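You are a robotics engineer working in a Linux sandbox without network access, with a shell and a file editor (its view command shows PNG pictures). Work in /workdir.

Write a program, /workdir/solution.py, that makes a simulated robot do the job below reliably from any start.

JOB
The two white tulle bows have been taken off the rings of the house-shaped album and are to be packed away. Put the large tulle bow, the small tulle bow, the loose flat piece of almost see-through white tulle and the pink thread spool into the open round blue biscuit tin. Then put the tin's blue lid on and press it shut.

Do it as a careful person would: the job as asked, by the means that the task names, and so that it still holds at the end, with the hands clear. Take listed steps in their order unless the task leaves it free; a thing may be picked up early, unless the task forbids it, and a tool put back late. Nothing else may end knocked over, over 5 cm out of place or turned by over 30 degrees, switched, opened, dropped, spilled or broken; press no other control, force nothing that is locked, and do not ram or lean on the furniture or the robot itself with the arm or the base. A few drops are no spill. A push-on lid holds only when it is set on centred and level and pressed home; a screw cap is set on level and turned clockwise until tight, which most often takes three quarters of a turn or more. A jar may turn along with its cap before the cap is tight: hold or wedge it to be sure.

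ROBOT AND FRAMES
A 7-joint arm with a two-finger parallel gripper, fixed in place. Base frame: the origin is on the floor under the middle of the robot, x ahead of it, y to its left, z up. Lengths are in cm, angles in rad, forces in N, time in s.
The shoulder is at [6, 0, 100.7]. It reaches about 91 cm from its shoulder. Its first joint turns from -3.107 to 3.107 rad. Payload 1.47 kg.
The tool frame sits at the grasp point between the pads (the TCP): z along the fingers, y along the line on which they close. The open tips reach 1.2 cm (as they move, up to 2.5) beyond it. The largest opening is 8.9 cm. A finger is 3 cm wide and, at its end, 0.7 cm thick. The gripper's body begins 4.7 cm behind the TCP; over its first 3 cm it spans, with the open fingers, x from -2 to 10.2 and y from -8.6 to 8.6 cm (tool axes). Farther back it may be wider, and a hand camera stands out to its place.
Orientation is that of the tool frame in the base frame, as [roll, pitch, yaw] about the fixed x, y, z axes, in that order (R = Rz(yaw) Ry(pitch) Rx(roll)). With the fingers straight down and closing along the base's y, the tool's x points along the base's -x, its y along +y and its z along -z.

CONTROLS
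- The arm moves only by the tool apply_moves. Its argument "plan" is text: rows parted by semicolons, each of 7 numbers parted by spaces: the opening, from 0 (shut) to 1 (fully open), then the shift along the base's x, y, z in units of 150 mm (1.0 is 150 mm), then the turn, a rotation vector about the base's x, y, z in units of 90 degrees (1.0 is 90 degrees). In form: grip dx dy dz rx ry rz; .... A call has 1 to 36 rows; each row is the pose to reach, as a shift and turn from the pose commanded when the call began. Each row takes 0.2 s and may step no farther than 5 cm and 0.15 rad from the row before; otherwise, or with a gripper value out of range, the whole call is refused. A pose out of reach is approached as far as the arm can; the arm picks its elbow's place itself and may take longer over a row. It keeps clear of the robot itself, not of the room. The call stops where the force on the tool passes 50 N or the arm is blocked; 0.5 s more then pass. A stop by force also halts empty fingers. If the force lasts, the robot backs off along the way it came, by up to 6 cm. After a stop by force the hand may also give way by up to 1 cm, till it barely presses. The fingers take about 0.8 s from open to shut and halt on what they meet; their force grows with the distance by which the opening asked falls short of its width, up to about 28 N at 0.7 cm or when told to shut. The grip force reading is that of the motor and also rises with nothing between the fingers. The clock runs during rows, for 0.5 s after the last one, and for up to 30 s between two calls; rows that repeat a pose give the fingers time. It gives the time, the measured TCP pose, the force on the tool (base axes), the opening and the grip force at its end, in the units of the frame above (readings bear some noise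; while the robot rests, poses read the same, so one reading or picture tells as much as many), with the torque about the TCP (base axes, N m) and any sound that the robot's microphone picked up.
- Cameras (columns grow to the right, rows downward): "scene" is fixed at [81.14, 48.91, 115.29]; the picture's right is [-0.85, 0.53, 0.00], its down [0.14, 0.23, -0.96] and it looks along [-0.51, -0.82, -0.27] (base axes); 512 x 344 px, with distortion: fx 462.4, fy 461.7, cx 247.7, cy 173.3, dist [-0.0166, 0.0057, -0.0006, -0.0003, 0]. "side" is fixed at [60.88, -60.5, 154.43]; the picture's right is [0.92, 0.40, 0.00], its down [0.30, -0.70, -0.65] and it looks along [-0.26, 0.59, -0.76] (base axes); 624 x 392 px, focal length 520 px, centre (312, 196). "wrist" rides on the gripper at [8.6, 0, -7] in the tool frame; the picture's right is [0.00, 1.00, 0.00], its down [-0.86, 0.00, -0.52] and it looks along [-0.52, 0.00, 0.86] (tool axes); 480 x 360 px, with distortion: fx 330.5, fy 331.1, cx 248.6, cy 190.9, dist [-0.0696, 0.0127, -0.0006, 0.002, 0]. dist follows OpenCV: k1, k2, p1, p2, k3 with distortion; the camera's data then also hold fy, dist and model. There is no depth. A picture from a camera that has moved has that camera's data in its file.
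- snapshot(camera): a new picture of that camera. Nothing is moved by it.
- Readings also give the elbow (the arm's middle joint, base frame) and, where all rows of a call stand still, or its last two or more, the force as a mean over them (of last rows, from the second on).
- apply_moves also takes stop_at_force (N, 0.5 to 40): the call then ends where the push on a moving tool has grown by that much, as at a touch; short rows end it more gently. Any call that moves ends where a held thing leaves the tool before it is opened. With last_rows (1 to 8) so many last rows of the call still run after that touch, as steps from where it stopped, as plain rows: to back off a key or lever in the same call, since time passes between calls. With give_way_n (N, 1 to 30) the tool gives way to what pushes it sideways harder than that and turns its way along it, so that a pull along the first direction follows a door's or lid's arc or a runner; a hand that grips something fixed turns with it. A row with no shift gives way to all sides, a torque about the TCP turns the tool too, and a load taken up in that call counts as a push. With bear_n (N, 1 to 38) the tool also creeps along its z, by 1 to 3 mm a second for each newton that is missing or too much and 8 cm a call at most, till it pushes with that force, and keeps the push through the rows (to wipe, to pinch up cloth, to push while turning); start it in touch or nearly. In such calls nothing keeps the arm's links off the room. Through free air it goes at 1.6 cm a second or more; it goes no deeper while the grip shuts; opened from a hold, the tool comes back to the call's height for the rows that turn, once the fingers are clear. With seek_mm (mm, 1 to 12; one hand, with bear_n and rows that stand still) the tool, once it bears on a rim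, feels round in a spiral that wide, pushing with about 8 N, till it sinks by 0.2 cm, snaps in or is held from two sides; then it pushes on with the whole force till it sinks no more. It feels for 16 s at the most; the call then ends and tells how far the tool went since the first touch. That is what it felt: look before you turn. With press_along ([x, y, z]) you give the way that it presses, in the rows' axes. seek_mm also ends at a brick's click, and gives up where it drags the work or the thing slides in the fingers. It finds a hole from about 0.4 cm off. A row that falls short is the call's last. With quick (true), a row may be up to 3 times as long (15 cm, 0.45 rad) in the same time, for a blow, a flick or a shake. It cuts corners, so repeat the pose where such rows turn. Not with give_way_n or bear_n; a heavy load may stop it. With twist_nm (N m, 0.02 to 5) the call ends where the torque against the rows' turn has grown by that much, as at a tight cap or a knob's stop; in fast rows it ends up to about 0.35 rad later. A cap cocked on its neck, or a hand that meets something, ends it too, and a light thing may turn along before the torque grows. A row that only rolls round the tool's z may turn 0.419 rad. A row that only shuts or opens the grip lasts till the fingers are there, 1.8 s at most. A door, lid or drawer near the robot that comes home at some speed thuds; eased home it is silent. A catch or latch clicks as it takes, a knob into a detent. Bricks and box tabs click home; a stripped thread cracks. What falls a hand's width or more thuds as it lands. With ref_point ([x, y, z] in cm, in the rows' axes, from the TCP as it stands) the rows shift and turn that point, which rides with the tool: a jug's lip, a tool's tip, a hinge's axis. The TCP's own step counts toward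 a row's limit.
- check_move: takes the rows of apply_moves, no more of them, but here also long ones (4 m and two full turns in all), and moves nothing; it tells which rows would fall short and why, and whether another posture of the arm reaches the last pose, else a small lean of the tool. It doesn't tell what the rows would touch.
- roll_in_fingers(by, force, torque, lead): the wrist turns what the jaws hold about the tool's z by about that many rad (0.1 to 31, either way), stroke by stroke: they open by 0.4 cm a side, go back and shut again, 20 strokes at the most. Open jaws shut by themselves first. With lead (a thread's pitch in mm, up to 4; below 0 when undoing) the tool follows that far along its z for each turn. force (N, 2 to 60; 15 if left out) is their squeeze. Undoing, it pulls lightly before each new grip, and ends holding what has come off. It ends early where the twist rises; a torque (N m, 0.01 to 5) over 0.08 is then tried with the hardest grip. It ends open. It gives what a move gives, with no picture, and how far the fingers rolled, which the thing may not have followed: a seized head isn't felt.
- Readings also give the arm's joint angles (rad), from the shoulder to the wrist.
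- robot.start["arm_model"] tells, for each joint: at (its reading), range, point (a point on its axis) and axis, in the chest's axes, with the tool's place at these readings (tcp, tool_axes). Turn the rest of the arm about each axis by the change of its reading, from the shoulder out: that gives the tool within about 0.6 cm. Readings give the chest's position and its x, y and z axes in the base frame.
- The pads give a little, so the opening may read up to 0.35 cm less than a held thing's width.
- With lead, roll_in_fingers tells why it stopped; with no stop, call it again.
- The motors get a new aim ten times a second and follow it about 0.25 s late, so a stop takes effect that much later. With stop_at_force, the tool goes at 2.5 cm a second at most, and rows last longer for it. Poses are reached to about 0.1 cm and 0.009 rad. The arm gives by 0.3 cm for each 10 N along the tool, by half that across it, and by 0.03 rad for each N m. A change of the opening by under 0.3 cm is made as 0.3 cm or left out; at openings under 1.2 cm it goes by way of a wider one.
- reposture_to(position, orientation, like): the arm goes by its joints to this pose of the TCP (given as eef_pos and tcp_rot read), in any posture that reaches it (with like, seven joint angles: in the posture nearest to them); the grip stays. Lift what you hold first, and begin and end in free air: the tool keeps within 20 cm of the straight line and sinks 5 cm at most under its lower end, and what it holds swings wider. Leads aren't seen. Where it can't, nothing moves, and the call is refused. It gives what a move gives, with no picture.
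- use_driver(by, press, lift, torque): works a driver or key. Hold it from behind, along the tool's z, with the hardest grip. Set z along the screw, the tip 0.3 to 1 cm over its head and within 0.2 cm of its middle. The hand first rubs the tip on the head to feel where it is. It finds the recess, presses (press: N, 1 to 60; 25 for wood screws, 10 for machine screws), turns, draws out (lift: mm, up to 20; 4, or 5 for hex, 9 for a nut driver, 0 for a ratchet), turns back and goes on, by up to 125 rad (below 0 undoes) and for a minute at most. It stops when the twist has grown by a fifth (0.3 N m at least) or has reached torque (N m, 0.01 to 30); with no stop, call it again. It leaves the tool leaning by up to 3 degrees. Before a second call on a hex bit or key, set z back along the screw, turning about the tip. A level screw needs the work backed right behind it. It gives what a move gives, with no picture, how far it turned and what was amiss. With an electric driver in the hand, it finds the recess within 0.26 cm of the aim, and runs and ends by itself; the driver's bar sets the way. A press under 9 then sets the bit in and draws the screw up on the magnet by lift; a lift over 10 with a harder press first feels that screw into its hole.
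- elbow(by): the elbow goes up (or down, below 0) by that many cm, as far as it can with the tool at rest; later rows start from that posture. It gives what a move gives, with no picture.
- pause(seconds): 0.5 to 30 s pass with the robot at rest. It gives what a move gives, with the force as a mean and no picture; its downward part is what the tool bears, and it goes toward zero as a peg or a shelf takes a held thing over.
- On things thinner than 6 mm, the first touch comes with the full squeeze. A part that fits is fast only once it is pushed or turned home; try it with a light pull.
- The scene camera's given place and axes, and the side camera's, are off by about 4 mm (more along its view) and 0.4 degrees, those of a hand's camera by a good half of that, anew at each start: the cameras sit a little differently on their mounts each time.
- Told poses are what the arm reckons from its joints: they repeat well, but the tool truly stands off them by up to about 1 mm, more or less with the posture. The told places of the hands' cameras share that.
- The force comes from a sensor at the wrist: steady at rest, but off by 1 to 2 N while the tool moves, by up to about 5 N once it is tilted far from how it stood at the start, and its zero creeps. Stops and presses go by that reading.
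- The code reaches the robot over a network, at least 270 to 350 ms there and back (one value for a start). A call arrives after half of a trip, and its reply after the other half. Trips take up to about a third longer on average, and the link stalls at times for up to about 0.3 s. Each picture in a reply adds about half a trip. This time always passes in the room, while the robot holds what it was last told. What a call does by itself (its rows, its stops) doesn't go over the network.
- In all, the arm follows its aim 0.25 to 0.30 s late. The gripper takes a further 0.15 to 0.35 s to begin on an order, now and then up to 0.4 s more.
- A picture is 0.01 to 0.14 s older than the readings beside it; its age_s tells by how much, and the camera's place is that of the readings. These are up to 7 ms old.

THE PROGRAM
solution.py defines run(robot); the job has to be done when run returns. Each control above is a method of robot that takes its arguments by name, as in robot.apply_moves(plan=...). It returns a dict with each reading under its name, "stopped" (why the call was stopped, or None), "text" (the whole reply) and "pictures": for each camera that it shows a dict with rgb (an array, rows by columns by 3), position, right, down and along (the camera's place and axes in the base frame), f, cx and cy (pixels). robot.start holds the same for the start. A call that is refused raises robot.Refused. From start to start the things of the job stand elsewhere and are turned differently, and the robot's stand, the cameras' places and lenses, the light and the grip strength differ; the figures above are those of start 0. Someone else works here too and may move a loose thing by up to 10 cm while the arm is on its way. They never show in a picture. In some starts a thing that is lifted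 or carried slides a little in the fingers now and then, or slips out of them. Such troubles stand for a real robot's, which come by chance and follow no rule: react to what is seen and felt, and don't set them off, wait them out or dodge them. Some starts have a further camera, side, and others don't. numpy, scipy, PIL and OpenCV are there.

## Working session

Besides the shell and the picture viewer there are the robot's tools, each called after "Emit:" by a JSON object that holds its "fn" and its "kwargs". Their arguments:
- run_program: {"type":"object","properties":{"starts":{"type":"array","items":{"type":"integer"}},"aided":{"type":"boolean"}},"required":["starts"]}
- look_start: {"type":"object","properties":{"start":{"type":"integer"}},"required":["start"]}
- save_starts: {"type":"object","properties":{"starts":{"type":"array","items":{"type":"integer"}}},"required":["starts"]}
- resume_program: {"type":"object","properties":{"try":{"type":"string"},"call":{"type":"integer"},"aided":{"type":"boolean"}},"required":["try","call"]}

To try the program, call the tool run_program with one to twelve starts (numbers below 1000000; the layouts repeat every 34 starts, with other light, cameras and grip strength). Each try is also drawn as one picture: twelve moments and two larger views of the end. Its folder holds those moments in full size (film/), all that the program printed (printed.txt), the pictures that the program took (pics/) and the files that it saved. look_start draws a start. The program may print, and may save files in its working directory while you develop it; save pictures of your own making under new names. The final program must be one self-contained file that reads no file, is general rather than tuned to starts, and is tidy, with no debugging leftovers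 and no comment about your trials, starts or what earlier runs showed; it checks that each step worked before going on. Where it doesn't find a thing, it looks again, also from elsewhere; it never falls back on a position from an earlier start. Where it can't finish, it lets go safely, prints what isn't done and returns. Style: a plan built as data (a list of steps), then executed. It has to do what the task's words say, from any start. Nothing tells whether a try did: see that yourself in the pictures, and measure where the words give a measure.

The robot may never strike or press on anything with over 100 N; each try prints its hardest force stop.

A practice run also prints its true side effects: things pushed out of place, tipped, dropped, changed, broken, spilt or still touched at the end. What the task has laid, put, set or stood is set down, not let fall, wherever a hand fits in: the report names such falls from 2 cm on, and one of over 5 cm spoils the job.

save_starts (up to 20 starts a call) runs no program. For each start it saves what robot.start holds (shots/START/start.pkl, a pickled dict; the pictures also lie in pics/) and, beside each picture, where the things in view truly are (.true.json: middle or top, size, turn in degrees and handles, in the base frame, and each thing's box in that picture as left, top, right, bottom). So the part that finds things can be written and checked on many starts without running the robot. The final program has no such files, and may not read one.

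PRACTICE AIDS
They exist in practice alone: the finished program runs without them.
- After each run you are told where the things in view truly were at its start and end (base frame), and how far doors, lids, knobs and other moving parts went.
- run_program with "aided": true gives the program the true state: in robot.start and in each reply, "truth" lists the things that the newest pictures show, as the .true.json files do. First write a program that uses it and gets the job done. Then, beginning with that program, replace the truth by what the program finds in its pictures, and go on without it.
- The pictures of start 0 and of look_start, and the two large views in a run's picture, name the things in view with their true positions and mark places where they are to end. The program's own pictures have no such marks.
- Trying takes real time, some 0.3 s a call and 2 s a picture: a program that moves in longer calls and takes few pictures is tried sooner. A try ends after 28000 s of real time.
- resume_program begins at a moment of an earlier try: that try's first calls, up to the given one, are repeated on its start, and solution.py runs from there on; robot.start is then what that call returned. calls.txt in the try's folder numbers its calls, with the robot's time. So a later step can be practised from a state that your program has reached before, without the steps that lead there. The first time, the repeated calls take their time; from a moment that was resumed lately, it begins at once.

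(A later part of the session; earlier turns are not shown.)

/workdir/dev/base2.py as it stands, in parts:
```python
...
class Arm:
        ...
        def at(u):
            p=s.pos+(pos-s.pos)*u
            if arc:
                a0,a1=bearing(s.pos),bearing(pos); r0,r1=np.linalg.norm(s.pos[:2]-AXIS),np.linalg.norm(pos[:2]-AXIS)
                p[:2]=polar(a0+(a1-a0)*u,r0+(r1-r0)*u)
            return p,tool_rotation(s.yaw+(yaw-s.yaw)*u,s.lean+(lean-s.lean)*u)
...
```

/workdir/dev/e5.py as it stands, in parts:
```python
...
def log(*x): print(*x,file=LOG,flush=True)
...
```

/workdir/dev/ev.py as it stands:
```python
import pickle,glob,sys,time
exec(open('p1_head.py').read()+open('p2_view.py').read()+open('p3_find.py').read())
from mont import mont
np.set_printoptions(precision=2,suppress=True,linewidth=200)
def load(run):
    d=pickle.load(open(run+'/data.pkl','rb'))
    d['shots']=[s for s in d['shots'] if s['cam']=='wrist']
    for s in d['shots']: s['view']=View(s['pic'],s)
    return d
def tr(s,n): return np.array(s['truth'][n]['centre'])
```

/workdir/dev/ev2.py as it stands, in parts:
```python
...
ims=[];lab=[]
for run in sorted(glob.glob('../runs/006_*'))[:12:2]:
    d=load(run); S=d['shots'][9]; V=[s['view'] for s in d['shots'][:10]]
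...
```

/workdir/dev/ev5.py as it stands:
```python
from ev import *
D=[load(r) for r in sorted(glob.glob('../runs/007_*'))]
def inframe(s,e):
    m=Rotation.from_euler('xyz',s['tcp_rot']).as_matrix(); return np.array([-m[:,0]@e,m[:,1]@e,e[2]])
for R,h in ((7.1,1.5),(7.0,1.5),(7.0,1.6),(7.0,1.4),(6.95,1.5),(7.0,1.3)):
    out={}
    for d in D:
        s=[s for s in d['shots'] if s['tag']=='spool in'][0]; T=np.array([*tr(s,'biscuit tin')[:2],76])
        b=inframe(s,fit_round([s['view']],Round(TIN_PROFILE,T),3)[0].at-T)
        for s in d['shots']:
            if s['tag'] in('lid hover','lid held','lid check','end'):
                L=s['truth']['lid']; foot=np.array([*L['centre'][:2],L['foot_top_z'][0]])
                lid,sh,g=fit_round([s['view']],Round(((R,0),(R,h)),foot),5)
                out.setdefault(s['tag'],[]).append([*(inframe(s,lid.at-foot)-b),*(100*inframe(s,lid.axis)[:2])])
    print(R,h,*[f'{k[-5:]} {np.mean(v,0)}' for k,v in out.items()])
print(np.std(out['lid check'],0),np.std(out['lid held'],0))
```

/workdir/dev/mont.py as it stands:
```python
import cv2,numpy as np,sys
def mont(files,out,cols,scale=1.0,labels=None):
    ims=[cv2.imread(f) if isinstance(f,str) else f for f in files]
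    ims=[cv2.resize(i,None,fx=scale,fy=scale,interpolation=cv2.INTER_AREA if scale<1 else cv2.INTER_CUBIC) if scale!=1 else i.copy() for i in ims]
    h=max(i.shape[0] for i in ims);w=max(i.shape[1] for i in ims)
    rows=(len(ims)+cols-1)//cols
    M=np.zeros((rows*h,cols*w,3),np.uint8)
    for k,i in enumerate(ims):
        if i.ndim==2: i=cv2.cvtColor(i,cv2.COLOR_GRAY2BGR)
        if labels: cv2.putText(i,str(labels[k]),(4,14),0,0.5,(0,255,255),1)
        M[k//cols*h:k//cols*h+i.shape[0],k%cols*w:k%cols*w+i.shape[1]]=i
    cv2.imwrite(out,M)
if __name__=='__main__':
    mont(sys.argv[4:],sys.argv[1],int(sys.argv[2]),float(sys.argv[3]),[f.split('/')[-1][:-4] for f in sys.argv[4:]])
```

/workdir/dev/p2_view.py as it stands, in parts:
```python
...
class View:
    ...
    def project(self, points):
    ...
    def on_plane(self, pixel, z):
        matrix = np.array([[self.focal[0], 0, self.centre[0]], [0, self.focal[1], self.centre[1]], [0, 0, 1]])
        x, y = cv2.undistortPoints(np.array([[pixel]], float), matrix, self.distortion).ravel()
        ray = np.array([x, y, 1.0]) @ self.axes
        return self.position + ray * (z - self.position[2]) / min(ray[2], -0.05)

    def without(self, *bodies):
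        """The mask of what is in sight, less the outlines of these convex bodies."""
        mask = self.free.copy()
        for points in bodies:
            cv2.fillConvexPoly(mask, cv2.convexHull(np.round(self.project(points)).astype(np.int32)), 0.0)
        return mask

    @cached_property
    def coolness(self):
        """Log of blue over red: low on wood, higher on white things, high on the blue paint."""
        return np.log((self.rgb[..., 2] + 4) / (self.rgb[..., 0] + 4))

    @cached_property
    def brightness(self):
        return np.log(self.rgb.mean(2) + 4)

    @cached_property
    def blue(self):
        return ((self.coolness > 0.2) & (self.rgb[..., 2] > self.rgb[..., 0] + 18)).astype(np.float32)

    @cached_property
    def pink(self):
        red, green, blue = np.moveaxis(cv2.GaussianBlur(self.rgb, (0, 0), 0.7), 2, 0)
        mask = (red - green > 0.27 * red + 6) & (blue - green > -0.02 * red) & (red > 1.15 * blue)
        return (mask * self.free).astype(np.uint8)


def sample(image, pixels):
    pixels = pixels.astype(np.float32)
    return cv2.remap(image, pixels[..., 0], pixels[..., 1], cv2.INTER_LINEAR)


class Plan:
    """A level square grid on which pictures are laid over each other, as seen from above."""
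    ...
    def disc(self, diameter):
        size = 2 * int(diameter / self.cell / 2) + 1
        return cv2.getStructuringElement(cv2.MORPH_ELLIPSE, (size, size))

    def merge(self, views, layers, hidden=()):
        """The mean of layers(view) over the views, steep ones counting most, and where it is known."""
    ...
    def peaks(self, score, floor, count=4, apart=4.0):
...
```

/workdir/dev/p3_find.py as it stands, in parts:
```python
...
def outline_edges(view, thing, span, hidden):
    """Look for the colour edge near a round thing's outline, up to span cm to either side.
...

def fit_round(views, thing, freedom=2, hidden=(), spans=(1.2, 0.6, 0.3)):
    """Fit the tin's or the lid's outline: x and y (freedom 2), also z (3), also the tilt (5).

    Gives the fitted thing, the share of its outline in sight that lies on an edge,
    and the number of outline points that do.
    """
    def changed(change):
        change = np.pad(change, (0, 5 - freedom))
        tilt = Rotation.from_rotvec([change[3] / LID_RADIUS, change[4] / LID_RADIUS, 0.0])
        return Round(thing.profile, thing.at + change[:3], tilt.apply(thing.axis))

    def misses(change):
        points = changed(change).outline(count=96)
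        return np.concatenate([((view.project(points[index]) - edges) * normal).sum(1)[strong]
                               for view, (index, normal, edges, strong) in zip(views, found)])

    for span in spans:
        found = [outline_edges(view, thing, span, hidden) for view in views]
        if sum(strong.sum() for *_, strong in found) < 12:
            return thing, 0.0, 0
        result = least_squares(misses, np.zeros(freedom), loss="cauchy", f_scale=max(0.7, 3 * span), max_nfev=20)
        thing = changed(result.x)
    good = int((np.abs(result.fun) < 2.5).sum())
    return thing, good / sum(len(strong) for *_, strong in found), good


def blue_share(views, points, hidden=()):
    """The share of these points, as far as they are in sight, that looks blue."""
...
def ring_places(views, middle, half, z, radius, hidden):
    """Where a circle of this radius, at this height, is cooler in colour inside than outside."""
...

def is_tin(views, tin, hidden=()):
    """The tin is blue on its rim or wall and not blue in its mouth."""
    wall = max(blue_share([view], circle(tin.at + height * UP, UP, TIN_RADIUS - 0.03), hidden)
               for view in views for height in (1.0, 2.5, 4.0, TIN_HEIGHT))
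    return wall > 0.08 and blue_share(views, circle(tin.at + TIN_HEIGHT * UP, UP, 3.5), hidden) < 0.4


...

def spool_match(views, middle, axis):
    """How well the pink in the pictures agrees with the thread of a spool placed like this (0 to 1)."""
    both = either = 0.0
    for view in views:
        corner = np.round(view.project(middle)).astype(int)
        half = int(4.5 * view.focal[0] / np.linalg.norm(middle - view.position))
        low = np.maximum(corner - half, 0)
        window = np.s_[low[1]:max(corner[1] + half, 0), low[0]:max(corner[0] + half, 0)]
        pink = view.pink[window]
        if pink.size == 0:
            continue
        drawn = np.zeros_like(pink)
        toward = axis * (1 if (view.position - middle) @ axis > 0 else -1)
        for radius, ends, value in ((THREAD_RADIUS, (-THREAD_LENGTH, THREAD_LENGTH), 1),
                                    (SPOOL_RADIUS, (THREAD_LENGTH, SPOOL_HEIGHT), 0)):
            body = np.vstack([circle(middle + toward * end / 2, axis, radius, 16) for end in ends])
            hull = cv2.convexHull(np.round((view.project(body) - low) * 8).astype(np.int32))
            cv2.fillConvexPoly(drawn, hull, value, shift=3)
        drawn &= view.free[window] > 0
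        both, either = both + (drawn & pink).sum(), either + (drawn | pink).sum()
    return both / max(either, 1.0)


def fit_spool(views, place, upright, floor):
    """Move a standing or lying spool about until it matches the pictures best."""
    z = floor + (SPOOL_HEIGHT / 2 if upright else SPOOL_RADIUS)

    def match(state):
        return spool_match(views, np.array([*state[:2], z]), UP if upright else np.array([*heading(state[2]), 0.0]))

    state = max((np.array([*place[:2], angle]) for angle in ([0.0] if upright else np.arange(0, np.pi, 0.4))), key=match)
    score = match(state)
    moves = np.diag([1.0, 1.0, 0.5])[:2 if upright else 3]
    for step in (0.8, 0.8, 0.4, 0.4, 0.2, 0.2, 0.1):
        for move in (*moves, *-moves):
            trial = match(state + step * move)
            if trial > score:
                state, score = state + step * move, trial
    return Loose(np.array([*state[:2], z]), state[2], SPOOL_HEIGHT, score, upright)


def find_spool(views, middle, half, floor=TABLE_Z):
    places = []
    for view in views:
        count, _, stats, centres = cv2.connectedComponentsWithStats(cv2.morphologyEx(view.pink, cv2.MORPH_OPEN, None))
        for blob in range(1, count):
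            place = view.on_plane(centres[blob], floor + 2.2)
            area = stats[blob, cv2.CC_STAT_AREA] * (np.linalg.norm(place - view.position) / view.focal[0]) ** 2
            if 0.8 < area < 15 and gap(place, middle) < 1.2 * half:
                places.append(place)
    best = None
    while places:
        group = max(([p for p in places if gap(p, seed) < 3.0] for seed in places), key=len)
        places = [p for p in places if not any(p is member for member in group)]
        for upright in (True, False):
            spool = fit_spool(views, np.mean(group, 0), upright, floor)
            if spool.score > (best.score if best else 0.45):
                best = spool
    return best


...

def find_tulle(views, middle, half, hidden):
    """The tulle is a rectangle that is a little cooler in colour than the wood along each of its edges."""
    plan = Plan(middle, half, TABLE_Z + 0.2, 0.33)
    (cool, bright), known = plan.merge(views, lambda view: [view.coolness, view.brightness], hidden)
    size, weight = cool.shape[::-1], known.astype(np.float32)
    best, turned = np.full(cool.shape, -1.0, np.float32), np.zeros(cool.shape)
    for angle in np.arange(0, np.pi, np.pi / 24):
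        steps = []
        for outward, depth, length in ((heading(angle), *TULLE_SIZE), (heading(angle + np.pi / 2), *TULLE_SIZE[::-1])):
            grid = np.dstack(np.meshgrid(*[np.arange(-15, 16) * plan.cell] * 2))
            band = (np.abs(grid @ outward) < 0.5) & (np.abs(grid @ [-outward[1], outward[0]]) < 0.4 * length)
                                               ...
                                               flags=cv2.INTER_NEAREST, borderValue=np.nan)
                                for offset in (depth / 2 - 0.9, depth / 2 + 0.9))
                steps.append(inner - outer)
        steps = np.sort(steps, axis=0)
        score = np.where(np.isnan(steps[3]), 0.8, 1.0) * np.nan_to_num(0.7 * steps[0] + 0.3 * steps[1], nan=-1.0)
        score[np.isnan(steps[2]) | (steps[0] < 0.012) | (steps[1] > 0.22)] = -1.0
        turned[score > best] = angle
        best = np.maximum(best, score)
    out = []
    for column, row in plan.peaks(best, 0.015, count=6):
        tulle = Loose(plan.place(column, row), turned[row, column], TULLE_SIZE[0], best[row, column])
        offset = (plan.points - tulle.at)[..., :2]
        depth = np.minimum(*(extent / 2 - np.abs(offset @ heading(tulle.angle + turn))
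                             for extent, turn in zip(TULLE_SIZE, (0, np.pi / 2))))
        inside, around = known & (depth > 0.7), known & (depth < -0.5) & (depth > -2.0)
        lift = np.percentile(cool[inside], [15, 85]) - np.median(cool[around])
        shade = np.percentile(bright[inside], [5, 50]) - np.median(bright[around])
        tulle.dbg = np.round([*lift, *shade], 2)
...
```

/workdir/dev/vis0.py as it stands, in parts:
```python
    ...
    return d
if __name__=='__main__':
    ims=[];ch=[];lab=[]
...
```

```bash
cd /workdir/dev; grep -h -A4 '^seat' ../runs/007_*/log.txt | cut -c1-150; sed -i 's/for R,h in .*/for R,R2,h in ((7.1,7.0,1.5),(7.1,7.0,1.4),(7.05,7.0,1.5),(7.05,6.95,1.5),(7.1,6.95,1.5),(7.1,7.05,1.4),(7.05,7.0,1.4)):/; s/((R,0),(R,h))/((R,0),(R2,h))/; s/print(R,h,/print(R,R2,h,/' ev5.py; python ev5.py; cat ../runs/007_start6/calls.txt | tail -5 | cut -c1-300
```

```text
seat 109.7 [42.52, 16.6, 84.0] [0.0, 0.0, 1.2] 2.04 27.8 stopped in row 9: the force on the tool changed by ['heard: snap'] 13
    lid [ 0.   0.  81.3] 0 [79.6, 83.0]
press 111.2 [42.53, 16.6, 84.0] [-3.8, -2.5, 13.2] 2.04 27.6  [] 6
    lid [ 0.   0.  81.3] 0 [79.6, 83.0]
 113.3 [42.45, 16.47, 84.41] [0.4, 0.3, 0.2] 4.44 0.0  [] 5
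--
seat 114.2 [33.66, 16.09, 83.98] [-0.4, -0.3, -1.3] 2.09 28.0 stopped in row 9: the force on the tool changed by [] 12
    lid [ 0.   0.  81.3] 0 [79.6, 83.1]
press 115.7 [33.64, 16.09, 83.98] [-5.2, -2.9, 12.2] 2.09 27.9  ['heard: snap'] 6
    lid [ 0.   0.  81.3] 0 [79.6, 83.0]
 117.6 [33.58, 16.08, 84.42] [-0.2, 0.2, -0.5] 4.48 0.1  [] 4
--
seat 108.8 [30.45, 14.23, 84.14] [-0.4, -0.2, -1.6] 2.07 27.7 stopped in row 9: the force on the tool changed by [] 10
    lid [ 0.   0.  81.4] 0 [79.7, 83.1]
press 110.2 [30.45, 14.21, 84.01] [-4.1, -2.9, 12.6] 2.07 27.7  ['heard: snap'] 4
    lid [ 0.   0.  81.3] 0 [79.6, 83.0]
 112.2 [30.41, 14.21, 84.5] [-0.1, -0.1, -0.3] 4.49 0.0  [] 2
--
seat 110.8 [25.39, 16.26, 84.16] [-0.2, 0.1, 1.3] 2.07 28.2 stopped in row 8: the force on the tool changed by [] 11
    lid [ 0.1  0.  81.4] 0 [79.7, 83.1]
press 112.3 [25.36, 16.27, 84.03] [-2.9, -0.5, 10.6] 2.07 27.6  ['heard: snap'] 4
    lid [ 0.   0.  81.3] 0 [79.6, 83.0]
 114.4 [25.32, 16.16, 84.55] [-0.4, 0.5, 0.5] 4.44 0.0  ['heard: pop'] 6
7.1 7.0 1.5 hover [ 0.04 -0.03 -0.07  0.94  0.09]  held [ 0.01 -0.01 -0.03  0.71  0.4 ] check [ 0.02 -0.02  0.03  0.65  0.48] end [ 0.   -0.05 -0.07  1.97  0.03]
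7.1 7.0 1.4 hover [ 0.03 -0.03  0.03  0.83  0.14]  held [ 0.   -0.01  0.06  0.51  0.43] check [ 0.02 -0.02  0.13  0.45  0.5 ] end [-0.   -0.05  0.03  1.91  0.11]
7.05 7.0 1.5 hover [-0.   -0.03 -0.09 -0.22  0.09]  held [-0.03 -0.01 -0.04 -0.12  0.42] check [-0.02 -0.02  0.02 -0.31  0.53] end [-0.04 -0.05 -0.08  0.47 -0.07]
7.05 6.95 1.5 hover [-0.02 -0.03  0.04  0.93  0.09]  held [-0.05 -0.01  0.04  0.76  0.38] check [-0.04 -0.02  0.1   0.63  0.52] end [-0.06 -0.05  0.08  2.1   0.  ]
7.1 6.95 1.5 hover [ 0.03 -0.04  0.04  1.96  0.03]  held [ 0.   -0.01  0.04  1.5   0.45] check [ 0.01 -0.02  0.11  1.69  0.65] end [-0.01 -0.05  0.07  3.39  0.11]
7.1 7.05 1.4 hover [ 0.05 -0.03 -0.1  -0.32  0.08]  held [ 0.02 -0.01 -0.02 -0.33  0.35] check [ 0.04 -0.02  0.05 -0.49  0.5 ] end [ 0.02 -0.05 -0.12  0.38 -0.04]
7.05 7.0 1.4 hover [-0.01 -0.03  0.01 -0.31  0.09]  held [-0.04 -0.01  0.05 -0.31  0.38] check [-0.03 -0.02  0.12 -0.44  0.54] end [-0.05 -0.05  0.02  0.23 -0.1 ]
[0.03 0.05 0.06 0.48 0.6 ] [0.05 0.06 0.05 0.43 0.54]
79 112.3 s apply_moves
80 112.6 s snapshot
81 114.4 s apply_moves
82 115.9 s apply_moves
83 116.3 s snapshot
```

```bash
cd /workdir/dev; cat summ.py | head -8; python - <<'E'
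import pickle,glob,json,numpy as np
out=[]
for n in range(34):
    T={}
    for f in glob.glob(f'../shots/{n}/**/*.true.json',recursive=True):
        t=json.load(open(f)); t=t if isinstance(t,list) else t.get('things',t)
        for x in t: T[x['name']]=x
    r=lambda k: round(float(np.hypot(T[k]['centre'][0]-6,T[k]['centre'][1]))) if k in T else None
    out.append(f"{n}:{r('biscuit tin')},{r('thread spool')}")
print(*out)
st=pickle.load(open('../shots/1/start.pkl','rb')); m=st['arm_model']
print({k:(v if k not in('joints',) else None) for k,v in m.items()} if isinstance(m,dict) else m)
for j in m.get('joints',[]): print(j)
E
```

```text
import pickle,json,glob,numpy as np
names=['biscuit tin','lid','thread spool','large tulle bow','small tulle bow','tulle piece']
others={}
for s in range(34):
    d=pickle.load(open(f'shots/{s}/start.pkl','rb'))
    th={}
    for f in glob.glob(f'shots/{s}/pics/*.true.json'):
        for t in json.load(open(f))['things']: th[t['name']]=t
0:40,24 1:24,37 2:35,43 3:32,46 4:23,54 5:28,42 6:25,54 7:37,50 8:34,28 9:25,33 10:40,34 11:30,55 12:40,22 13:32,57 14:34,37 15:40,45 16:26,46 17:26,44 18:38,41 19:26,61 20:35,60 21:38,24 22:43,48 23:34,43 24:41,29 25:27,42 26:20,57 27:38,30 28:42,28 29:26,43 30:40,44 31:33,22 32:40,32 33:34,21
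{'at': [0.84317, 0.04695, 0.00314, 1.66068, -0.0007, 1.43222, -2.29476], 'range': [[-3.05433, 3.05433], [-2.02458, 2.05949], [-3.05433, 3.05433], [-0.05236, 3.15905], [-3.05433, 3.05433], [-1.65806, 3.10669], [-3.05433, 3.05433]], 'point': [[6.0, 0.0, 0.0], [6.0, 0.0, 0.0], [6.92, 1.03, 29.27], [10.39, 4.96, 29.02], [33.58, 31.16, 32.02], [33.58, 31.16, 32.02], [38.63, 36.86, 22.34]], 'axis': [[0.0, 0.0, 1.0], [-0.7468, 0.665, 0.0], [0.0313, 0.0351, 0.9989], [-0.7489, 0.6627, 0.0001], [0.6565, 0.7419, -0.1365], [-0.7489, 0.6626, -0.0005], [0.0015, 0.0009, -1.0]], 'slides': [False, False, False, False, False, False, False], 'tcp': [38.65, 36.87, 7.36], 'tool_axes': [[-1.0, 0.0004, -0.0015], [0.0004, 1.0, 0.0009], [0.0015, 0.0009, -1.0]]}
```

```bash
cd /workdir/dev; cat > p1_head.py <<'E'
"""Pack two tulle bows, a piece of tulle and a thread spool into a biscuit tin and press its lid shut.

Lengths are in cm, angles in rad, forces in N; places are in the robot's base frame.
Everything is found with the wrist camera.
"""
import re
from dataclasses import dataclass, field
from functools import cached_property

import cv2
import numpy as np
from scipy.optimize import least_squares
from scipy.spatial.transform import Rotation

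# The room and the robot.
TABLE_Z = 76.0
SHOULDER = np.array([6.0, 0.0])
REACH = (14.0, 70.0)
FULL_OPENING = 8.88
UP = np.array([0.0, 0.0, 1.0])

# Heights of the TCP: for looking about, for carrying, and for the last look before a grasp.
LOOK_Z, CARRY_Z, HOVER_Z = 102.0, 89.0, 87.0

# Sweeps over the table. Each view is (bearing in degrees, distance from the shoulder, height, lean).
SWEEPS = (
    [(turn, 35, 106, 0.5) for turn in (75, 47, 19, -9, -37)] + [(turn, 43, 105, 0.08) for turn in (-37, -9, 19, 47, 75)],
    [(turn, 33, 103, 0.35) for turn in range(90, -61, -25)] + [(turn, 48, 103, 0.1) for turn in range(-60, 91, 25)],
)

# The things. A profile lists (radius, height over the foot) of the circles that make an outline.
TIN, LID, SPOOL = "biscuit tin", "lid", "thread spool"
LARGE_BOW, SMALL_BOW, TULLE = "large tulle bow", "small tulle bow", "tulle piece"
TIN_RADIUS, TIN_HEIGHT, TIN_FLOOR = 6.8, 5.0, 0.4
TIN_PROFILE = ((TIN_RADIUS, 0.0), (TIN_RADIUS, TIN_HEIGHT))
RIM_Z = TABLE_Z + TIN_HEIGHT
LID_RADIUS, LID_TOP, LID_HEIGHT, LID_SEAT, KNOB_WIDTH = 7.08, 1.85, 3.4, 3.6, 2.1
LID_PROFILE = ((LID_RADIUS, 0.0), (7.03, 1.47))
SPOOL_RADIUS, SPOOL_HEIGHT, THREAD_RADIUS, THREAD_LENGTH = 1.4, 4.3, 1.27, 3.5
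TULLE_SIZE = (10.7, 8.2)
BOW_MIDDLE = 1.2


class Setback(Exception):
    """A step did not go as meant and has to be tried again."""


def heading(angle):
    return np.array([np.cos(angle), np.sin(angle)])


def bearing(point):
    """Direction of a point as seen from the shoulder."""
    return float(np.arctan2(point[1] - SHOULDER[1], point[0] - SHOULDER[0]))


def gap(a, b):
    """Distance between two points as seen from above."""
    return float(np.hypot(a[0] - b[0], a[1] - b[1]))


def tip_reach(opening):
    """How far the finger tips reach beyond the TCP at this opening."""
    return float(np.interp(opening, [0.0, 1.0, 3.1, 4.4, 6.4, 8.9], [2.48, 2.54, 2.49, 2.38, 2.0, 1.24]))


def circle(centre, axis, radius, count=48):
    first = np.cross(axis, [1.0, 0.0, 0.0] if abs(axis[0]) < 0.9 else [0.0, 1.0, 0.0])
    first /= np.linalg.norm(first)
    turn = np.linspace(0, 2 * np.pi, count, endpoint=False)[:, None]
    return centre + radius * (np.cos(turn) * first + np.sin(turn) * np.cross(axis, first))


@dataclass
class Round:
    """The tin or the lid: the middle of its foot and its axis."""
    profile: tuple
    at: np.ndarray
    axis: np.ndarray = field(default_factory=UP.copy)

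    @property
    def tilt(self):
        return float(np.hypot(*self.axis[:2]))

    def outline(self, margin=0.0, count=48):
        return np.vstack([circle(self.at + height * self.axis, self.axis, radius + margin, count)
                          for radius, height in self.profile])


@dataclass
class Loose:
    """A bow, the tulle or the spool: its middle, and the direction and measure of its long side."""
    at: np.ndarray
    angle: float = 0.0
    length: float = 0.0
    score: float = 0.0
    upright: bool = False


E
python - <<'E'
s=open('p3_find.py').read()
a=s.index('def is_tin'); b=s.index('def spool_match')
s=s[:a]+'''def find_tins(views, middle, half, hidden=()):
    """The tin has a clean outline and is not blue in its mouth. The best come first, here and below."""
    ranked = []
    for place in ring_places(views, middle, half, RIM_Z, TIN_RADIUS, hidden):
        tin, share, good = fit_round(views, Round(TIN_PROFILE, place - TIN_HEIGHT * UP), hidden=hidden)
        wall = max(blue_share([view], circle(tin.at + height * UP, UP, TIN_RADIUS - 0.03), hidden)
                   for view in views for height in (1.0, 2.5, 4.0, TIN_HEIGHT))
        mouth = blue_share(views, circle(tin.at + TIN_HEIGHT * UP, UP, 3.5), hidden)
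        if share > (0.45 if wall > 0.08 else 0.85) and good * share > 20 and mouth < 0.4:
            ranked.append((good * share, tin))
    return [tin for _, tin in sorted(ranked, key=lambda pair: -pair[0])]


def find_lids(views, middle, half, hidden=()):
    """The lid is a blue disc. It may lie on the table, lean on something or lie on the tin."""
    ranked = []
    for foot in (TABLE_Z, TABLE_Z + 2.2, RIM_Z - 0.5):
        for place in ring_places(views, middle, half, foot + 1.0, LID_RADIUS, hidden):
            if blue_share(views, circle(place + 0.8 * UP, UP, 4.5), hidden) > 0.7:
                lid, share, good = fit_round(views, Round(LID_PROFILE, place - UP), 5, hidden, (1.5, 1.0, 0.6, 0.3))
                if share > 0.6 and good > 30 and TABLE_Z - 1 < lid.at[2] < RIM_Z + 2 and lid.tilt < 0.5:
                    ranked.append((good * share, lid))
        if ranked:
            break
    return [lid for _, lid in sorted(ranked, key=lambda pair: -pair[0])]


'''+s[b:]
a=s.index('def find_spool('); b=s.index('def find_tulle')
s=s[:a]+'''def find_spools(views, middle, half, hidden=()):
    """The spool is a small patch of strong pink with the shape of its thread."""
    places = []
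    for view in views:
        pink = cv2.morphologyEx(view.pink & (view.without(*hidden) > 0), cv2.MORPH_OPEN, None)
        count, _, stats, centres = cv2.connectedComponentsWithStats(pink)
        for blob in range(1, count):
            place = view.on_plane(centres[blob], TABLE_Z + SPOOL_HEIGHT / 2)
            area = stats[blob, cv2.CC_STAT_AREA] * (np.linalg.norm(place - view.position) / view.focal[0]) ** 2
            if 0.8 < area < 15 and gap(place, middle) < 1.2 * half and gap(place, SHOULDER) < REACH[1]:
                places.append(place)
    spools = []
    while places:
        group = max(([p for p in places if gap(p, seed) < 3.0] for seed in places), key=len)
        places = [p for p in places if not any(p is member for member in group)]
        spools.append(max((fit_spool(views, np.mean(group, 0), upright) for upright in (True, False)),
                          key=lambda spool: spool.score))
    return sorted((spool for spool in spools if spool.score > 0.35), key=lambda spool: -spool.score)


def find_bows(views, middle, half, hidden=()):
    """Bows are narrow, pleated patches, whiter than the even wood all round them."""
    plan = Plan(middle, half + 8, TABLE_Z + BOW_MIDDLE)
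    (cool, bright), known = plan.merge(views, lambda view: [view.coolness, view.brightness], hidden)
    cool = cv2.medianBlur(cool, 3)
    pleats = cv2.GaussianBlur(bright, (0, 0), 0.7) - cv2.GaussianBlur(bright, (0, 0), 1.5)
    smooth = cv2.GaussianBlur(np.where(known, cool, 0), (0, 0), 1.0)
    wood = cv2.erode(np.where(known, smooth, np.float32(9)), plan.disc(7.5))
    wood = cv2.dilate(np.where(known, wood, np.float32(-9)), plan.disc(7.5))
    lift = np.where(known, cool - wood, 0).astype(np.float32)
    level = np.maximum(0.05, 0.45 * cv2.dilate(cv2.medianBlur(lift, 5), plan.disc(5.0)))
    mask = cv2.morphologyEx((lift > level).astype(np.uint8), cv2.MORPH_CLOSE, plan.disc(1.0))
    count, labels = cv2.connectedComponents(cv2.morphologyEx(mask, cv2.MORPH_OPEN, plan.disc(1.0)))
    bows = []
    for blob in range(1, count):
        inside = (labels == blob).astype(np.uint8)
        area = inside.sum() * plan.cell ** 2
        if not 14 < area < 50:
            continue
        core = cv2.erode(inside, plan.disc(1.3)) > 0
        around = cv2.dilate(inside, plan.disc(4.0)) > cv2.dilate(inside, plan.disc(1.5))
        if not core.any() or known[around].mean() < 0.5:
            continue
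        around &= known
        white, ground = np.median(cool[inside > 0]), np.median(bright[around])
        contrast = white - np.percentile(cool[around], 70)
        cells = np.argwhere(inside)[:, ::-1].astype(float)
        direction = np.linalg.eigh(np.cov(cells.T))[1][:, 1]
        reach = (cells - cells.mean(0)) @ direction
        centre = cells.mean(0) + direction * (reach.min() + reach.max()) / 2
        length = np.ptp(reach) * plan.cell
        even = min(np.percentile(bright[core], 10), np.percentile(bright[around], 20)) > ground - 0.5
        if even and contrast > 0.05 and -0.4 < white < 0.2 and pleats[core].std() > 0.005 and 5.5 < length < 12.5:
            bows.append(Loose(plan.place(*centre), np.arctan2(direction[1], direction[0]), length, contrast * area))
    return sorted(bows, key=lambda bow: -bow.score)


'''+s[b:]
s=s.replace('def fit_spool(views, place, upright, floor):','def fit_spool(views, place, upright):').replace('z = floor + (SPOOL','z = TABLE_Z + (SPOOL')
s=s.replace('def find_tulle(views, middle, half, hidden):','def find_tulles(views, middle, half, hidden=()):').replace('Plan(middle, half, TABLE_Z + 0.2, 0.33)','Plan(middle, half + 9, TABLE_Z + 0.2, 0.33)')
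a=s.index('    out = []\n')
s=s[:a]+'''    tulles = []
    for column, row in plan.peaks(best, 0.015, count=12):
        tulle = Loose(plan.place(column, row), turned[row, column], TULLE_SIZE[0], best[row, column])
        offset = (plan.points - tulle.at)[..., :2]
        depth = np.minimum(*(extent / 2 - np.abs(offset @ heading(tulle.angle + turn))
                             for extent, turn in zip(TULLE_SIZE, (0, np.pi / 2))))
        inside, around = known & (depth > 0.7), known & (depth < -0.5) & (depth > -2.0)
        least, most = np.percentile(cool[inside], [15, 85]) - np.median(cool[around])
        darkest, usual = np.percentile(bright[inside], [3, 50]) - np.median(bright[around])
        tulle.dbg = np.round([least, most, darkest, usual], 2)
        if least > 0.0 and most < 0.25 and darkest > -0.45 and abs(usual) < 0.2:
            tulles.append(tulle)
    return tulles


FINDERS = {TIN: find_tins, LID: find_lids, SPOOL: find_spools,
           LARGE_BOW: find_bows, SMALL_BOW: find_bows, TULLE: find_tulles}


'''
open('p3_find.py','w').write(s)
E
cat > ev1.py <<'E'
from ev import *
def rep(name,c,S):
    o=[]
    for x in c:
        if not REACH[0]<gap(x.at,SHOULDER)<REACH[1]: continue
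        names=(LARGE_BOW,SMALL_BOW) if 'bow' in name else (name,)
        g=min(gap(x.at,tr(S,n)) for n in names)
        o.append((f'ok{g:.1f}' if g<3 else f'F({x.at[0]:.0f},{x.at[1]:.0f})')+(f':{x.score:.2g}' if hasattr(x,'score') else '')+(f'L{x.length:.1f}' if 'bow' in name else ''))
    return ' '.join(o[:4]) or 'NONE'
if __name__=='__main__':
  for run in sorted(glob.glob('../runs/006_*')):
    d=load(run); S=d['shots'][9]; V=[s['view'] for s in d['shots'][:10]]; mid=np.array([38,12.]); t0=time.time()
    hid=[Round(TIN_PROFILE,np.array([*tr(S,TIN)[:2],76])).outline(.6),Round(LID_PROFILE,np.array([*tr(S,LID)[:2],76])).outline(.6)]
    print(run[17:],*[n[:5]+' '+rep(n,FINDERS[n](V,mid,50,hid if n in(LARGE_BOW,TULLE) else ()),S)+' |' for n in (TIN,LID,SPOOL,LARGE_BOW,TULLE)],round(time.time()-t0))
    o=[]
    for s in d['shots'][10:]:
        n=s['tag'].rsplit(' ',1)[0]
        if gap(s['eef_pos'],tr(s,n))>6: continue
        o.append(s['tag'][:3]+s['tag'][-2:]+' '+rep(n,FINDERS[n]([s['view']],tr(s,n),8,hid if n not in(TIN,LID) else ()),s))
    print('     ',' | '.join(o))
E
python ev1.py
```

```text
0 biscu ok0.1 | lid ok0.2 | threa ok0.3:0.66 | large ok0.5:5.5L8.0 ok0.7:3.3L10.2 | tulle NONE | 2
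      largh ok0.6:5L10.2 | larow ok0.5:5.3L10.9 | smagh ok0.6:6.3L7.3 ok1.7:4.6L8.3 | smaow ok0.5:6.3L7.8 | tulgh ok0.5:0.056 F(42,-40):0.035 F(37,-44):0.029 | tulow ok0.2:0.062 F(41,-40):0.03 F(47,-27):0.021 | thrgh ok0.1:0.69 | lidgh ok0.2 | lidow ok0.1 | bisgh ok0.1 | bisow ok0.1
10 biscu ok0.2 | lid ok0.3 | threa NONE | large ok0.8:5.2L7.7 ok0.4:4.1L10.7 F(74,-14):2.7L10.8 | tulle F(71,17):0.093 | 2
      largh ok0.3:5.9L10.4 | larow ok0.8:3.9L10.7 | smagh ok0.7:6.2L7.3 ok2.9:4L5.7 | smaow ok0.8:6.5L7.8 F(69,27):4.1L6.4 F(68,16):2.6L6.8 | tulgh ok0.2:0.084 F(54,-3):0.045 F(54,-7):0.041 F(57,-5):0.023 | tulow ok0.2:0.067 F(48,12):0.042 F(42,-8):0.035 F(53,-3):0.026 | thrgh NONE | throw ok0.2:0.48 | lidgh ok0.2 | lidow ok0.2 | bisgh ok0.1 | bisow ok0.2
11 biscu ok0.2 | lid ok0.4 | threa ok0.4:0.77 | large ok0.7:7.4L8.2 ok0.6:5.8L10.5 F(-11,31):2L12.4 | tulle F(71,22):0.097 | 2
      largh ok0.1:8.4L10.5 | larow ok0.5:7.3L10.5 ok2.5:3.9L6.0 | smagh ok0.6:8.1L7.3 ok2.6:6L5.7 | smaow ok0.8:7.5L7.8 | tulgh ok0.2:0.084 F(53,1):0.048 F(53,-6):0.033 F(57,1):0.015 | tulow ok0.5:0.071 F(53,2):0.062 F(51,14):0.032 F(50,20):0.026 | thrgh ok0.2:0.62 | throw ok0.3:0.78 | lidgh ok0.3 | lidow ok0.3 | bisgh ok0.3 | bisow ok0.3
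15 biscu ok0.2 | lid ok0.3 | threa ok0.2:0.66 | large ok0.6:4.9L8.3 ok0.6:2.6L10.0 | tulle ok0.2:0.073 | 2
      largh ok0.6:6.3L10.7 | larow ok0.6:4.8L10.8 | smagh ok0.5:6.2L7.2 ok2.8:4.9L6.2 | smaow ok0.5:5.5L7.8 | tulgh ok0.2:0.078 F(59,2):0.041 F(58,-5):0.026 | tulow ok0.5:0.067 F(58,2):0.056 F(55,13):0.022 | thrgh ok0.2:0.61 | throw ok0.1:0.77 | lidgh ok0.2 | lidow ok0.2 | bisgh ok0.2 | bisow ok0.2
22 biscu ok0.3 | lid ok0.2 | threa ok0.3:0.59 | large ok0.7:7.5L8.3 ok0.4:5.3L10.3 F(-8,30):3.9L9.0 F(-15,29):1.9L8.3 | tulle NONE | 2
      largh ok0.1:8L10.5 | larow ok0.5:4.5L10.5 | smagh ok0.4:7.5L7.3 ok2.6:5.8L6.0 | smaow ok0.8:7.4L7.4 F(73,16):3.3L6.8 | tulgh ok0.2:0.091 F(58,-4):0.072 F(57,-14):0.049 F(57,-9):0.043 | tulow ok0.2:0.085 F(58,-7):0.07 F(58,-3):0.049 F(52,8):0.033 | thrgh ok0.2:0.62 | throw ok0.3:0.74 | lidgh ok0.3 | lidow ok0.3 | bisgh ok0.2 | bisow ok0.2
26 biscu ok0.3 | lid ok0.4 | threa ok0.4:0.69 | large ok0.3:6.7L7.9 ok0.7:4.9L10.3 | tulle NONE | 2
      largh ok0.7:7.2L10.5 | larow ok0.7:7.1L10.9 | smagh ok0.5:8L7.3 ok2.7:5.7L5.9 | smaow ok0.4:7.6L7.9 F(66,16):6.8L11.5 F(69,27):3.6L6.4 | tulgh ok0.5:0.082 F(53,-4):0.053 F(52,-10):0.033 F(52,-14):0.02 | tulow ok0.2:0.072 F(49,14):0.038 F(52,-10):0.036 F(50,7):0.036 | thrgh ok0.3:0.67 | throw ok0.2:0.8 | lidgh ok0.3 | lidow ok0.3 | bisgh ok0.3 | bisow ok0.4
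27 biscu ok0.3 | lid ok0.2 | threa ok0.2:0.48 | large ok0.2:7.3L7.9 ok0.7:6.2L10.2 F(16,-16):3.2L6.8 | tulle F(48,14):0.12 | 2
      largh ok0.7:8.1L10.0 | larow ok0.8:4.9L10.5 | smagh ok0.4:7L7.2 F(51,15):6.4L6.4 | smaow ok0.2:6.4L7.5 F(68,27):4L7.0 | tulgh ok0.2:0.089 F(53,-3):0.041 F(54,-7):0.039 F(29,5):0.024 | tulow ok0.2:0.09 F(53,-5):0.032 | thrgh ok0.3:0.52 | throw ok0.3:0.7 | lidgh ok0.1 | lidow ok0.1 | bisgh ok0.1 | bisow NONE
29 biscu ok0.1 | lid ok0.2 | threa ok0.2:0.6 | large ok0.5:5.9L8.0 ok0.7:4.9L10.1 | tulle F(-3,-16):0.1 | 2
      largh ok0.5:6.9L10.3 | larow ok0.7:6.3L10.8 | smagh ok0.7:7.2L7.3 ok2.6:5.6L5.8 | smaow ok0.7:6.8L7.6 | tulgh ok0.5:0.086 F(58,-9):0.05 F(59,-15):0.04 F(57,-21):0.027 | tulow ok0.5:0.073 F(59,-13):0.034 F(55,8):0.031 | thrgh ok0.1:0.64 | throw ok0.2:0.81 | lidgh ok0.1 | lidow ok0.1 | bisgh ok0.3 | bisow ok0.3
31 biscu ok0.3 | lid ok0.3 | threa ok0.4:0.52 | large ok0.4:8.9L10.5 ok0.6:8.7L7.8 F(-11,29):2.2L10.5 F(-1,30):1.4L8.9 | tulle F(71,12):0.11 | 2
      largh ok0.6:10L10.8 | larow ok0.3:9.6L10.8 | smagh ok0.2:9.3L7.3 ok2.8:7L6.2 | smaow ok0.5:9.6L7.5 | tulgh ok0.2:0.093 F(53,-7):0.042 F(54,-12):0.035 F(57,-10):0.018 | tulow ok0.2:0.084 F(53,-13):0.026 | thrgh ok0.3:0.63 | throw ok0.2:0.81 | lidgh ok0.3 | lidow ok0.3 | bisgh ok0.3 | bisow ok0.4
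4 biscu ok0.3 | lid ok0.3 | threa ok0.1:0.59 | large ok0.5:6.4L7.7 ok0.6:6L10.3 F(15,-16):2.7L6.4 F(14,44):1.4L6.3 | tulle NONE | 2
      largh ok0.6:7.2L10.8 | larow ok0.6:7.3L10.8 | smagh ok0.4:6.7L7.2 ok2.9:5.5L6.2 | smaow ok0.4:7.1L7.8 | tulgh ok0.2:0.067 F(53,-14):0.034 F(54,-8):0.031 F(27,-7):0.018 | tulow ok0.2:0.064 F(50,8):0.033 F(54,-12):0.023 F(48,4):0.019 | thrgh ok0.3:0.47 | throw ok0.1:0.7 | lidgh ok0.2 | lidow ok0.2 | bisgh ok0.2 ok0.2 | bisow ok0.2
6 biscu ok0.3 | lid ok0.5 | threa ok0.3:0.72 | large ok0.6:8.5L7.9 ok0.8:7.3L10.5 F(-11,29):1.8L7.7 | tulle F(71,17):0.11 | 2
      larow ok0.8:8.4L10.5 | smaow ok0.7:8.5L7.8 F(69,27):5.1L6.4 | tulow ok0.2:0.078 F(50,14):0.04 F(50,8):0.038 F(53,-7):0.033
9 biscu ok0.3 | lid ok0.3 | threa ok0.2:0.48 | large ok0.2:5.4L10.3 ok0.6:5.4L7.8 F(16,-16):3.9L6.8 | tulle NONE | 2
      larow ok0.4:6.1L10.8 | smaow ok0.8:7.9L7.5 | tulow ok0.2:0.063 F(50,8):0.06 F(49,4):0.039 F(53,-11):0.027
```

```bash
cd /workdir/dev; cat > ev6.py <<'E'
from ev import *
ims=[];lab=[]
for r in ('10','27','4','9'):
    d=load(f'../runs/006_start{r}')
    for s in d['shots']:
        v=s['view']; c=tr(d['shots'][9],SPOOL); p=v.project(c)
        if 30<p[0]<450 and 30<p[1]<330 and len([l for l in lab if l.startswith(r+' ')])<4 and v.free[int(p[1]),int(p[0])]:
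            x,y=int(p[0]),int(p[1]); im=v.rgb[y-30:y+30,x-30:x+30,::-1].astype(np.uint8); m=np.dstack([v.pink[y-30:y+30,x-30:x+30]*255]*3)
            ims.append(cv2.resize(np.hstack([im,m]),None,fx=3,fy=3,interpolation=0)); lab.append(f"{r} {v.rgb[y+1,x].astype(int)} {spool_match([v],c,UP):.2f}")
    if r=='27':
        s=[s for s in d['shots'] if s['tag']=='biscuit tin low'][0]; big=cv2.resize(s['pic']['rgb'][...,::-1].copy(),(240,180))
        print([fit_round([s['view']],Round(TIN_PROFILE,p-5*UP))[1:] for p in ring_places([s['view']],tr(s,TIN),8,81,6.8,())])
mont(ims+[big],'m.png',4,1,lab+['tin'])
E
python ev6.py
```

```text
[(0.4268292682926829, 35), (0.0, 0), (0.0, 0), (0.0, 0)]
```

View /workdir/dev/m.png

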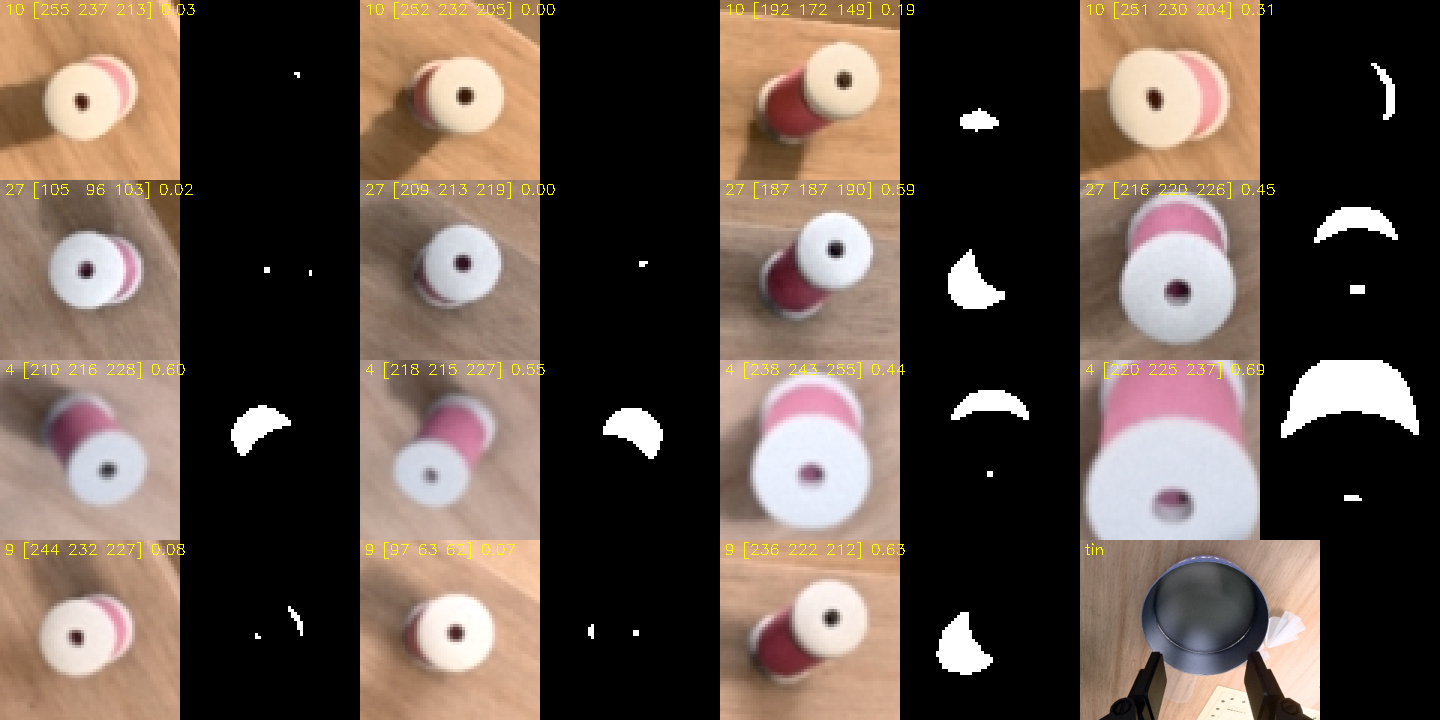

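```bash
cd /workdir/dev; python - <<'E'
s=open('p2_view.py').read()
a=s.index('    @cached_property\n    def pink'); b=s.index('def sample')
s=s[:a]+'''    @cached_property
    def redness(self):
        """Log of red over green: high on wood, about zero on white and yellow things."""
        return np.log((self.rgb[..., 0] + 4) / (self.rgb[..., 1] + 4))

    @cached_property
    def pink(self):
        """Pink has more red and more blue, against its green, than the wood in the same picture."""
        red = cv2.GaussianBlur(self.redness, (0, 0), 0.7)
        blue = cv2.GaussianBlur(self.redness + self.coolness, (0, 0), 0.7)
        wood = (red > 0.05) & (blue < 0.0) & (self.brightness > 4.0)
        if wood.mean() < 0.02:
            return np.zeros(wood.shape, np.uint8)
        mask = (red > np.median(red[wood]) + 0.1) & (blue > np.median(blue[wood]) + 0.11) & (self.rgb[..., 0] > 40)
        return (mask * self.free).astype(np.uint8)


'''+s[b:]
open('p2_view.py','w').write(s)
s=open('p3_find.py').read()
s=s.replace("spans=(1.2, 0.6, 0.3)):","spans=(2.0, 1.2, 0.6, 0.3)):").replace("place - UP), 5, hidden, (1.5, 1.0, 0.6, 0.3))","place - UP), 5, hidden)")
s=s.replace("""        core = cv2.erode(inside, plan.disc(1.3)) > 0
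""","""        core = cv2.erode(inside, plan.disc(1.3)) & cv2.erode(known.astype(np.uint8), plan.disc(2.5)) > 0
""")
s=s.replace("(cool, bright), known = plan.merge(views, lambda view: [view.coolness, view.brightness], hidden)\n    size,","(cool, bright, red), known = plan.merge(views, lambda view: [view.coolness, view.brightness, view.redness], hidden)\n    size,")
s=s.replace("best, 0.015, count=12)","best, 0.015, count=60)").replace("tulle.dbg = np.round([least, most, darkest, usual], 2)","tulle.dbg = np.round([least, most, darkest, usual, np.percentile(red[inside],15), np.percentile(red[around],15),np.median(red[around]), np.ptp(np.percentile(cool[around],[15,85])), np.median(cool[inside]),known[depth>-2].mean()], 2)")
open('p3_find.py','w').write(s)
E
cat > ev7.py <<'E'
from ev import *
from ev1 import rep
ok=[];bad=[]
for run in sorted(glob.glob('../runs/006_*')):
    d=load(run); S=d['shots'][9]; V=[s['view'] for s in d['shots'][:10]]; mid=np.array([38,12.])
    hid=[Round(TIN_PROFILE,np.array([*tr(S,TIN)[:2],76])).outline(.6),Round(LID_PROFILE,np.array([*tr(S,LID)[:2],76])).outline(.6)]
    sets=[('S',V,mid,50)]+[(s['tag'][-2:],[s['view']],tr(S,TULLE),8) for s in d['shots'] if s['tag'].startswith('tulle') and gap(s['eef_pos'],tr(s,TULLE))<6]
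    for tag,vs,m,h in sets:
        for t in find_tulles(vs,m,h,hid):
            if REACH[0]<gap(t.at,SHOULDER)<REACH[1]: (ok if gap(t.at,tr(S,TULLE))<2 else bad).append((run[17:],tag,np.round(t.at[:2]),np.array([t.score,*t.dbg])))
    print(run[17:],rep(SPOOL,find_spools(V,mid,50),S),*[rep(s['tag'].rsplit(' ',1)[0],FINDERS[s['tag'].rsplit(' ',1)[0]]([s['view']],tr(s,s['tag'].rsplit(' ',1)[0]),8),s) for s in d['shots'] if s['tag'][:3] in('thr','bis')],end=' || ')
O=np.array([o[3] for o in ok]); print('\n',len(ok),'score least most darkest usual redin redring redmed ringspread cool known\n',O.min(0),'\n',np.median(O,0),'\n',O.max(0),len(bad))
pickle.dump((ok,bad),open('tul.pkl','wb'))
E
python ev7.py
```

```text
0 ok0.2:0.7 ok0.2:0.69 ok1.8:0.85 ok0.1 ok0.1 || 10 ok0.1:0.43 NONE NONE ok0.1 ok0.1 ok0.2 ok0.2 || 11 ok0.3:0.83 ok0.3:0.7 ok0.3:0.82 ok0.3 ok0.3 || 15 ok0.1:0.69 ok0.2:0.64 ok0.1:0.77 ok0.2 ok0.2 ok0.2 || 22 ok0.2:0.65 ok0.2:0.6 ok0.3:0.75 ok0.2 ok0.2 || 26 ok0.4:0.7 ok0.3:0.68 ok0.2:0.81 ok0.3 ok0.4 || 27 ok0.3:0.64 ok0.2:0.63 ok0.3:0.75 ok0.1 NONE || 29 ok0.3:0.65 ok0.2:0.69 ok0.3:0.84 ok0.3 ok0.3 ok0.2 || 31 ok0.4:0.54 ok0.2:0.75 ok0.2:0.83 ok0.3 ok0.4 || 4 ok0.2:0.72 ok0.2:0.66 ok0.1:0.79 ok0.2 ok0.2 ok0.2 || 6 ok0.4:0.78 NONE NONE ok0.4 ok0.4 || 9 ok0.2:0.53 NONE NONE ok0.4 ok0.4 ok0.4 ok0.4 || 
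 34 score least most darkest usual redin redring redmed ringspread cool known
 [ 0.04  0.03  0.08 -0.18  0.01  0.13  0.13  0.17  0.07 -0.38  0.93] 
 [ 0.08  0.07  0.11 -0.12  0.03  0.16  0.18  0.21  0.12 -0.28  1.  ] 
 [ 0.09  0.09  0.15  0.01  0.14  0.21  0.23  0.27  0.25 -0.2   1.  ] 132
```

```bash
cd /workdir/dev; cat > ev6.py <<'E'
from ev import *
ims=[];lab=[]
for r in ('10','0'):
    d=load(f'../runs/006_start{r}')
    for s in d['shots']:
        if s['tag'].startswith('thread'):
            v=s['view']; c=tr(s,SPOOL); im=v.rgb[...,::-1].astype(np.uint8).copy(); im[v.pink>0]=(0,255,0)
            ims.append(im); lab.append(f"{r} {spool_match([v],c,UP):.2f} {[(x.upright,round(x.score,2)) for x in (fit_spool([v],c,u) for u in (1,0))]}")
            p=v.project(c+[0,0,-1.2]+1.3*np.array([*(v.position-c)[:2],0])/gap(v.position,c)).astype(int); print(v.rgb[p[1],p[0]],v.rgb[p[1],p[0]-60],np.median(v.rgb.reshape(-1,3),0))
d=load('../runs/006_start27'); s=[s for s in d['shots'] if s['tag']=='biscuit tin low'][0]; v=s['view']; im=v.rgb[...,::-1].astype(np.uint8).copy()
p=ring_places([v],tr(s,TIN),8,81,6.8,())[0]; t,sh,g=fit_round([v],Round(TIN_PROFILE,p-5*UP)); print(p-tr(s,TIN),t.at-tr(s,TIN),sh,g)
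i,n,e,st=outline_edges(v,t,.3,())
for q,k in zip(e,st): cv2.circle(im,(int(q[0]),int(q[1])),2,(0,255,0) if k else (0,0,255),-1)
pt=(128+2*(v.rgb[...,2]-v.rgb[...,0])).clip(0,255).astype(np.uint8)
mont(ims+[im,pt],'m.png',3,1,lab+['tin','B-R'])
E
python ev6.py; python - <<'E'
import pickle,numpy as np
np.set_printoptions(precision=2,suppress=True,linewidth=200)
ok,bad=pickle.load(open('/workdir/dev/tul.pkl','rb'))
f=lambda x: x[0]>.03 and x[1]>.015 and x[2]<.2 and x[3]>-.3 and -.06<x[4]<.2 and x[5]>.07 and x[6]>.07 and x[10]>.7
for b in bad:
    if f(b[3]): print(*b)
E
```

```text
[255. 240. 216.] [231. 175. 125.] [173. 134. 109.]
[255. 241. 218.] [222. 168. 119.] [191. 143. 108.]
[232. 187. 181.] [61. 44. 36.] [140. 108.  81.]
[201. 107. 119.] [98. 68. 43.] [112.  85.  70.]
[-0.1  0.5  2.5] [ 0.04  0.14 -2.5 ] 0.4268292682926829 35
0 S [-4. 46.] [ 0.05  0.02  0.13 -0.08  0.05  0.21  0.23  0.26  0.13 -0.48  0.95]
0 S [ 3. 55.] [ 0.05  0.08  0.14 -0.07  0.08  0.22  0.25  0.27  0.12 -0.47  0.98]
0 S [11. 17.] [ 0.04  0.02  0.09 -0.19 -0.05  0.22  0.22  0.28  0.36 -0.3   1.  ]
11 S [11. 63.] [ 0.06  0.03  0.07 -0.13 -0.01  0.19  0.2   0.22  0.16 -0.44  0.9 ]
11 S [25.  8.] [ 0.04  0.02  0.08 -0.09  0.06  0.18  0.2   0.23  0.18 -0.41  1.  ]
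15 S [14. 63.] [ 0.07  0.03  0.08 -0.12 -0.03  0.22  0.24  0.26  0.16 -0.51  0.91]
15 S [12. 60.] [ 0.04  0.02  0.09 -0.19  0.12  0.22  0.24  0.26  0.33 -0.5   0.94]
22 S [-10.  30.] [ 0.08  0.07  0.16 -0.13  0.07  0.17  0.17  0.23  0.17 -0.31  0.99]
26 S [11. 62.] [ 0.05  0.02  0.07 -0.14 -0.03  0.24  0.24  0.27  0.22 -0.55  0.91]
29 S [13. 61.] [ 0.06  0.03  0.08 -0.11 -0.02  0.19  0.2   0.22  0.35 -0.41  0.92]
4 S [50. 50.] [ 0.07  0.04  0.07 -0.21  0.05  0.12  0.12  0.15  0.05 -0.18  0.99]
```

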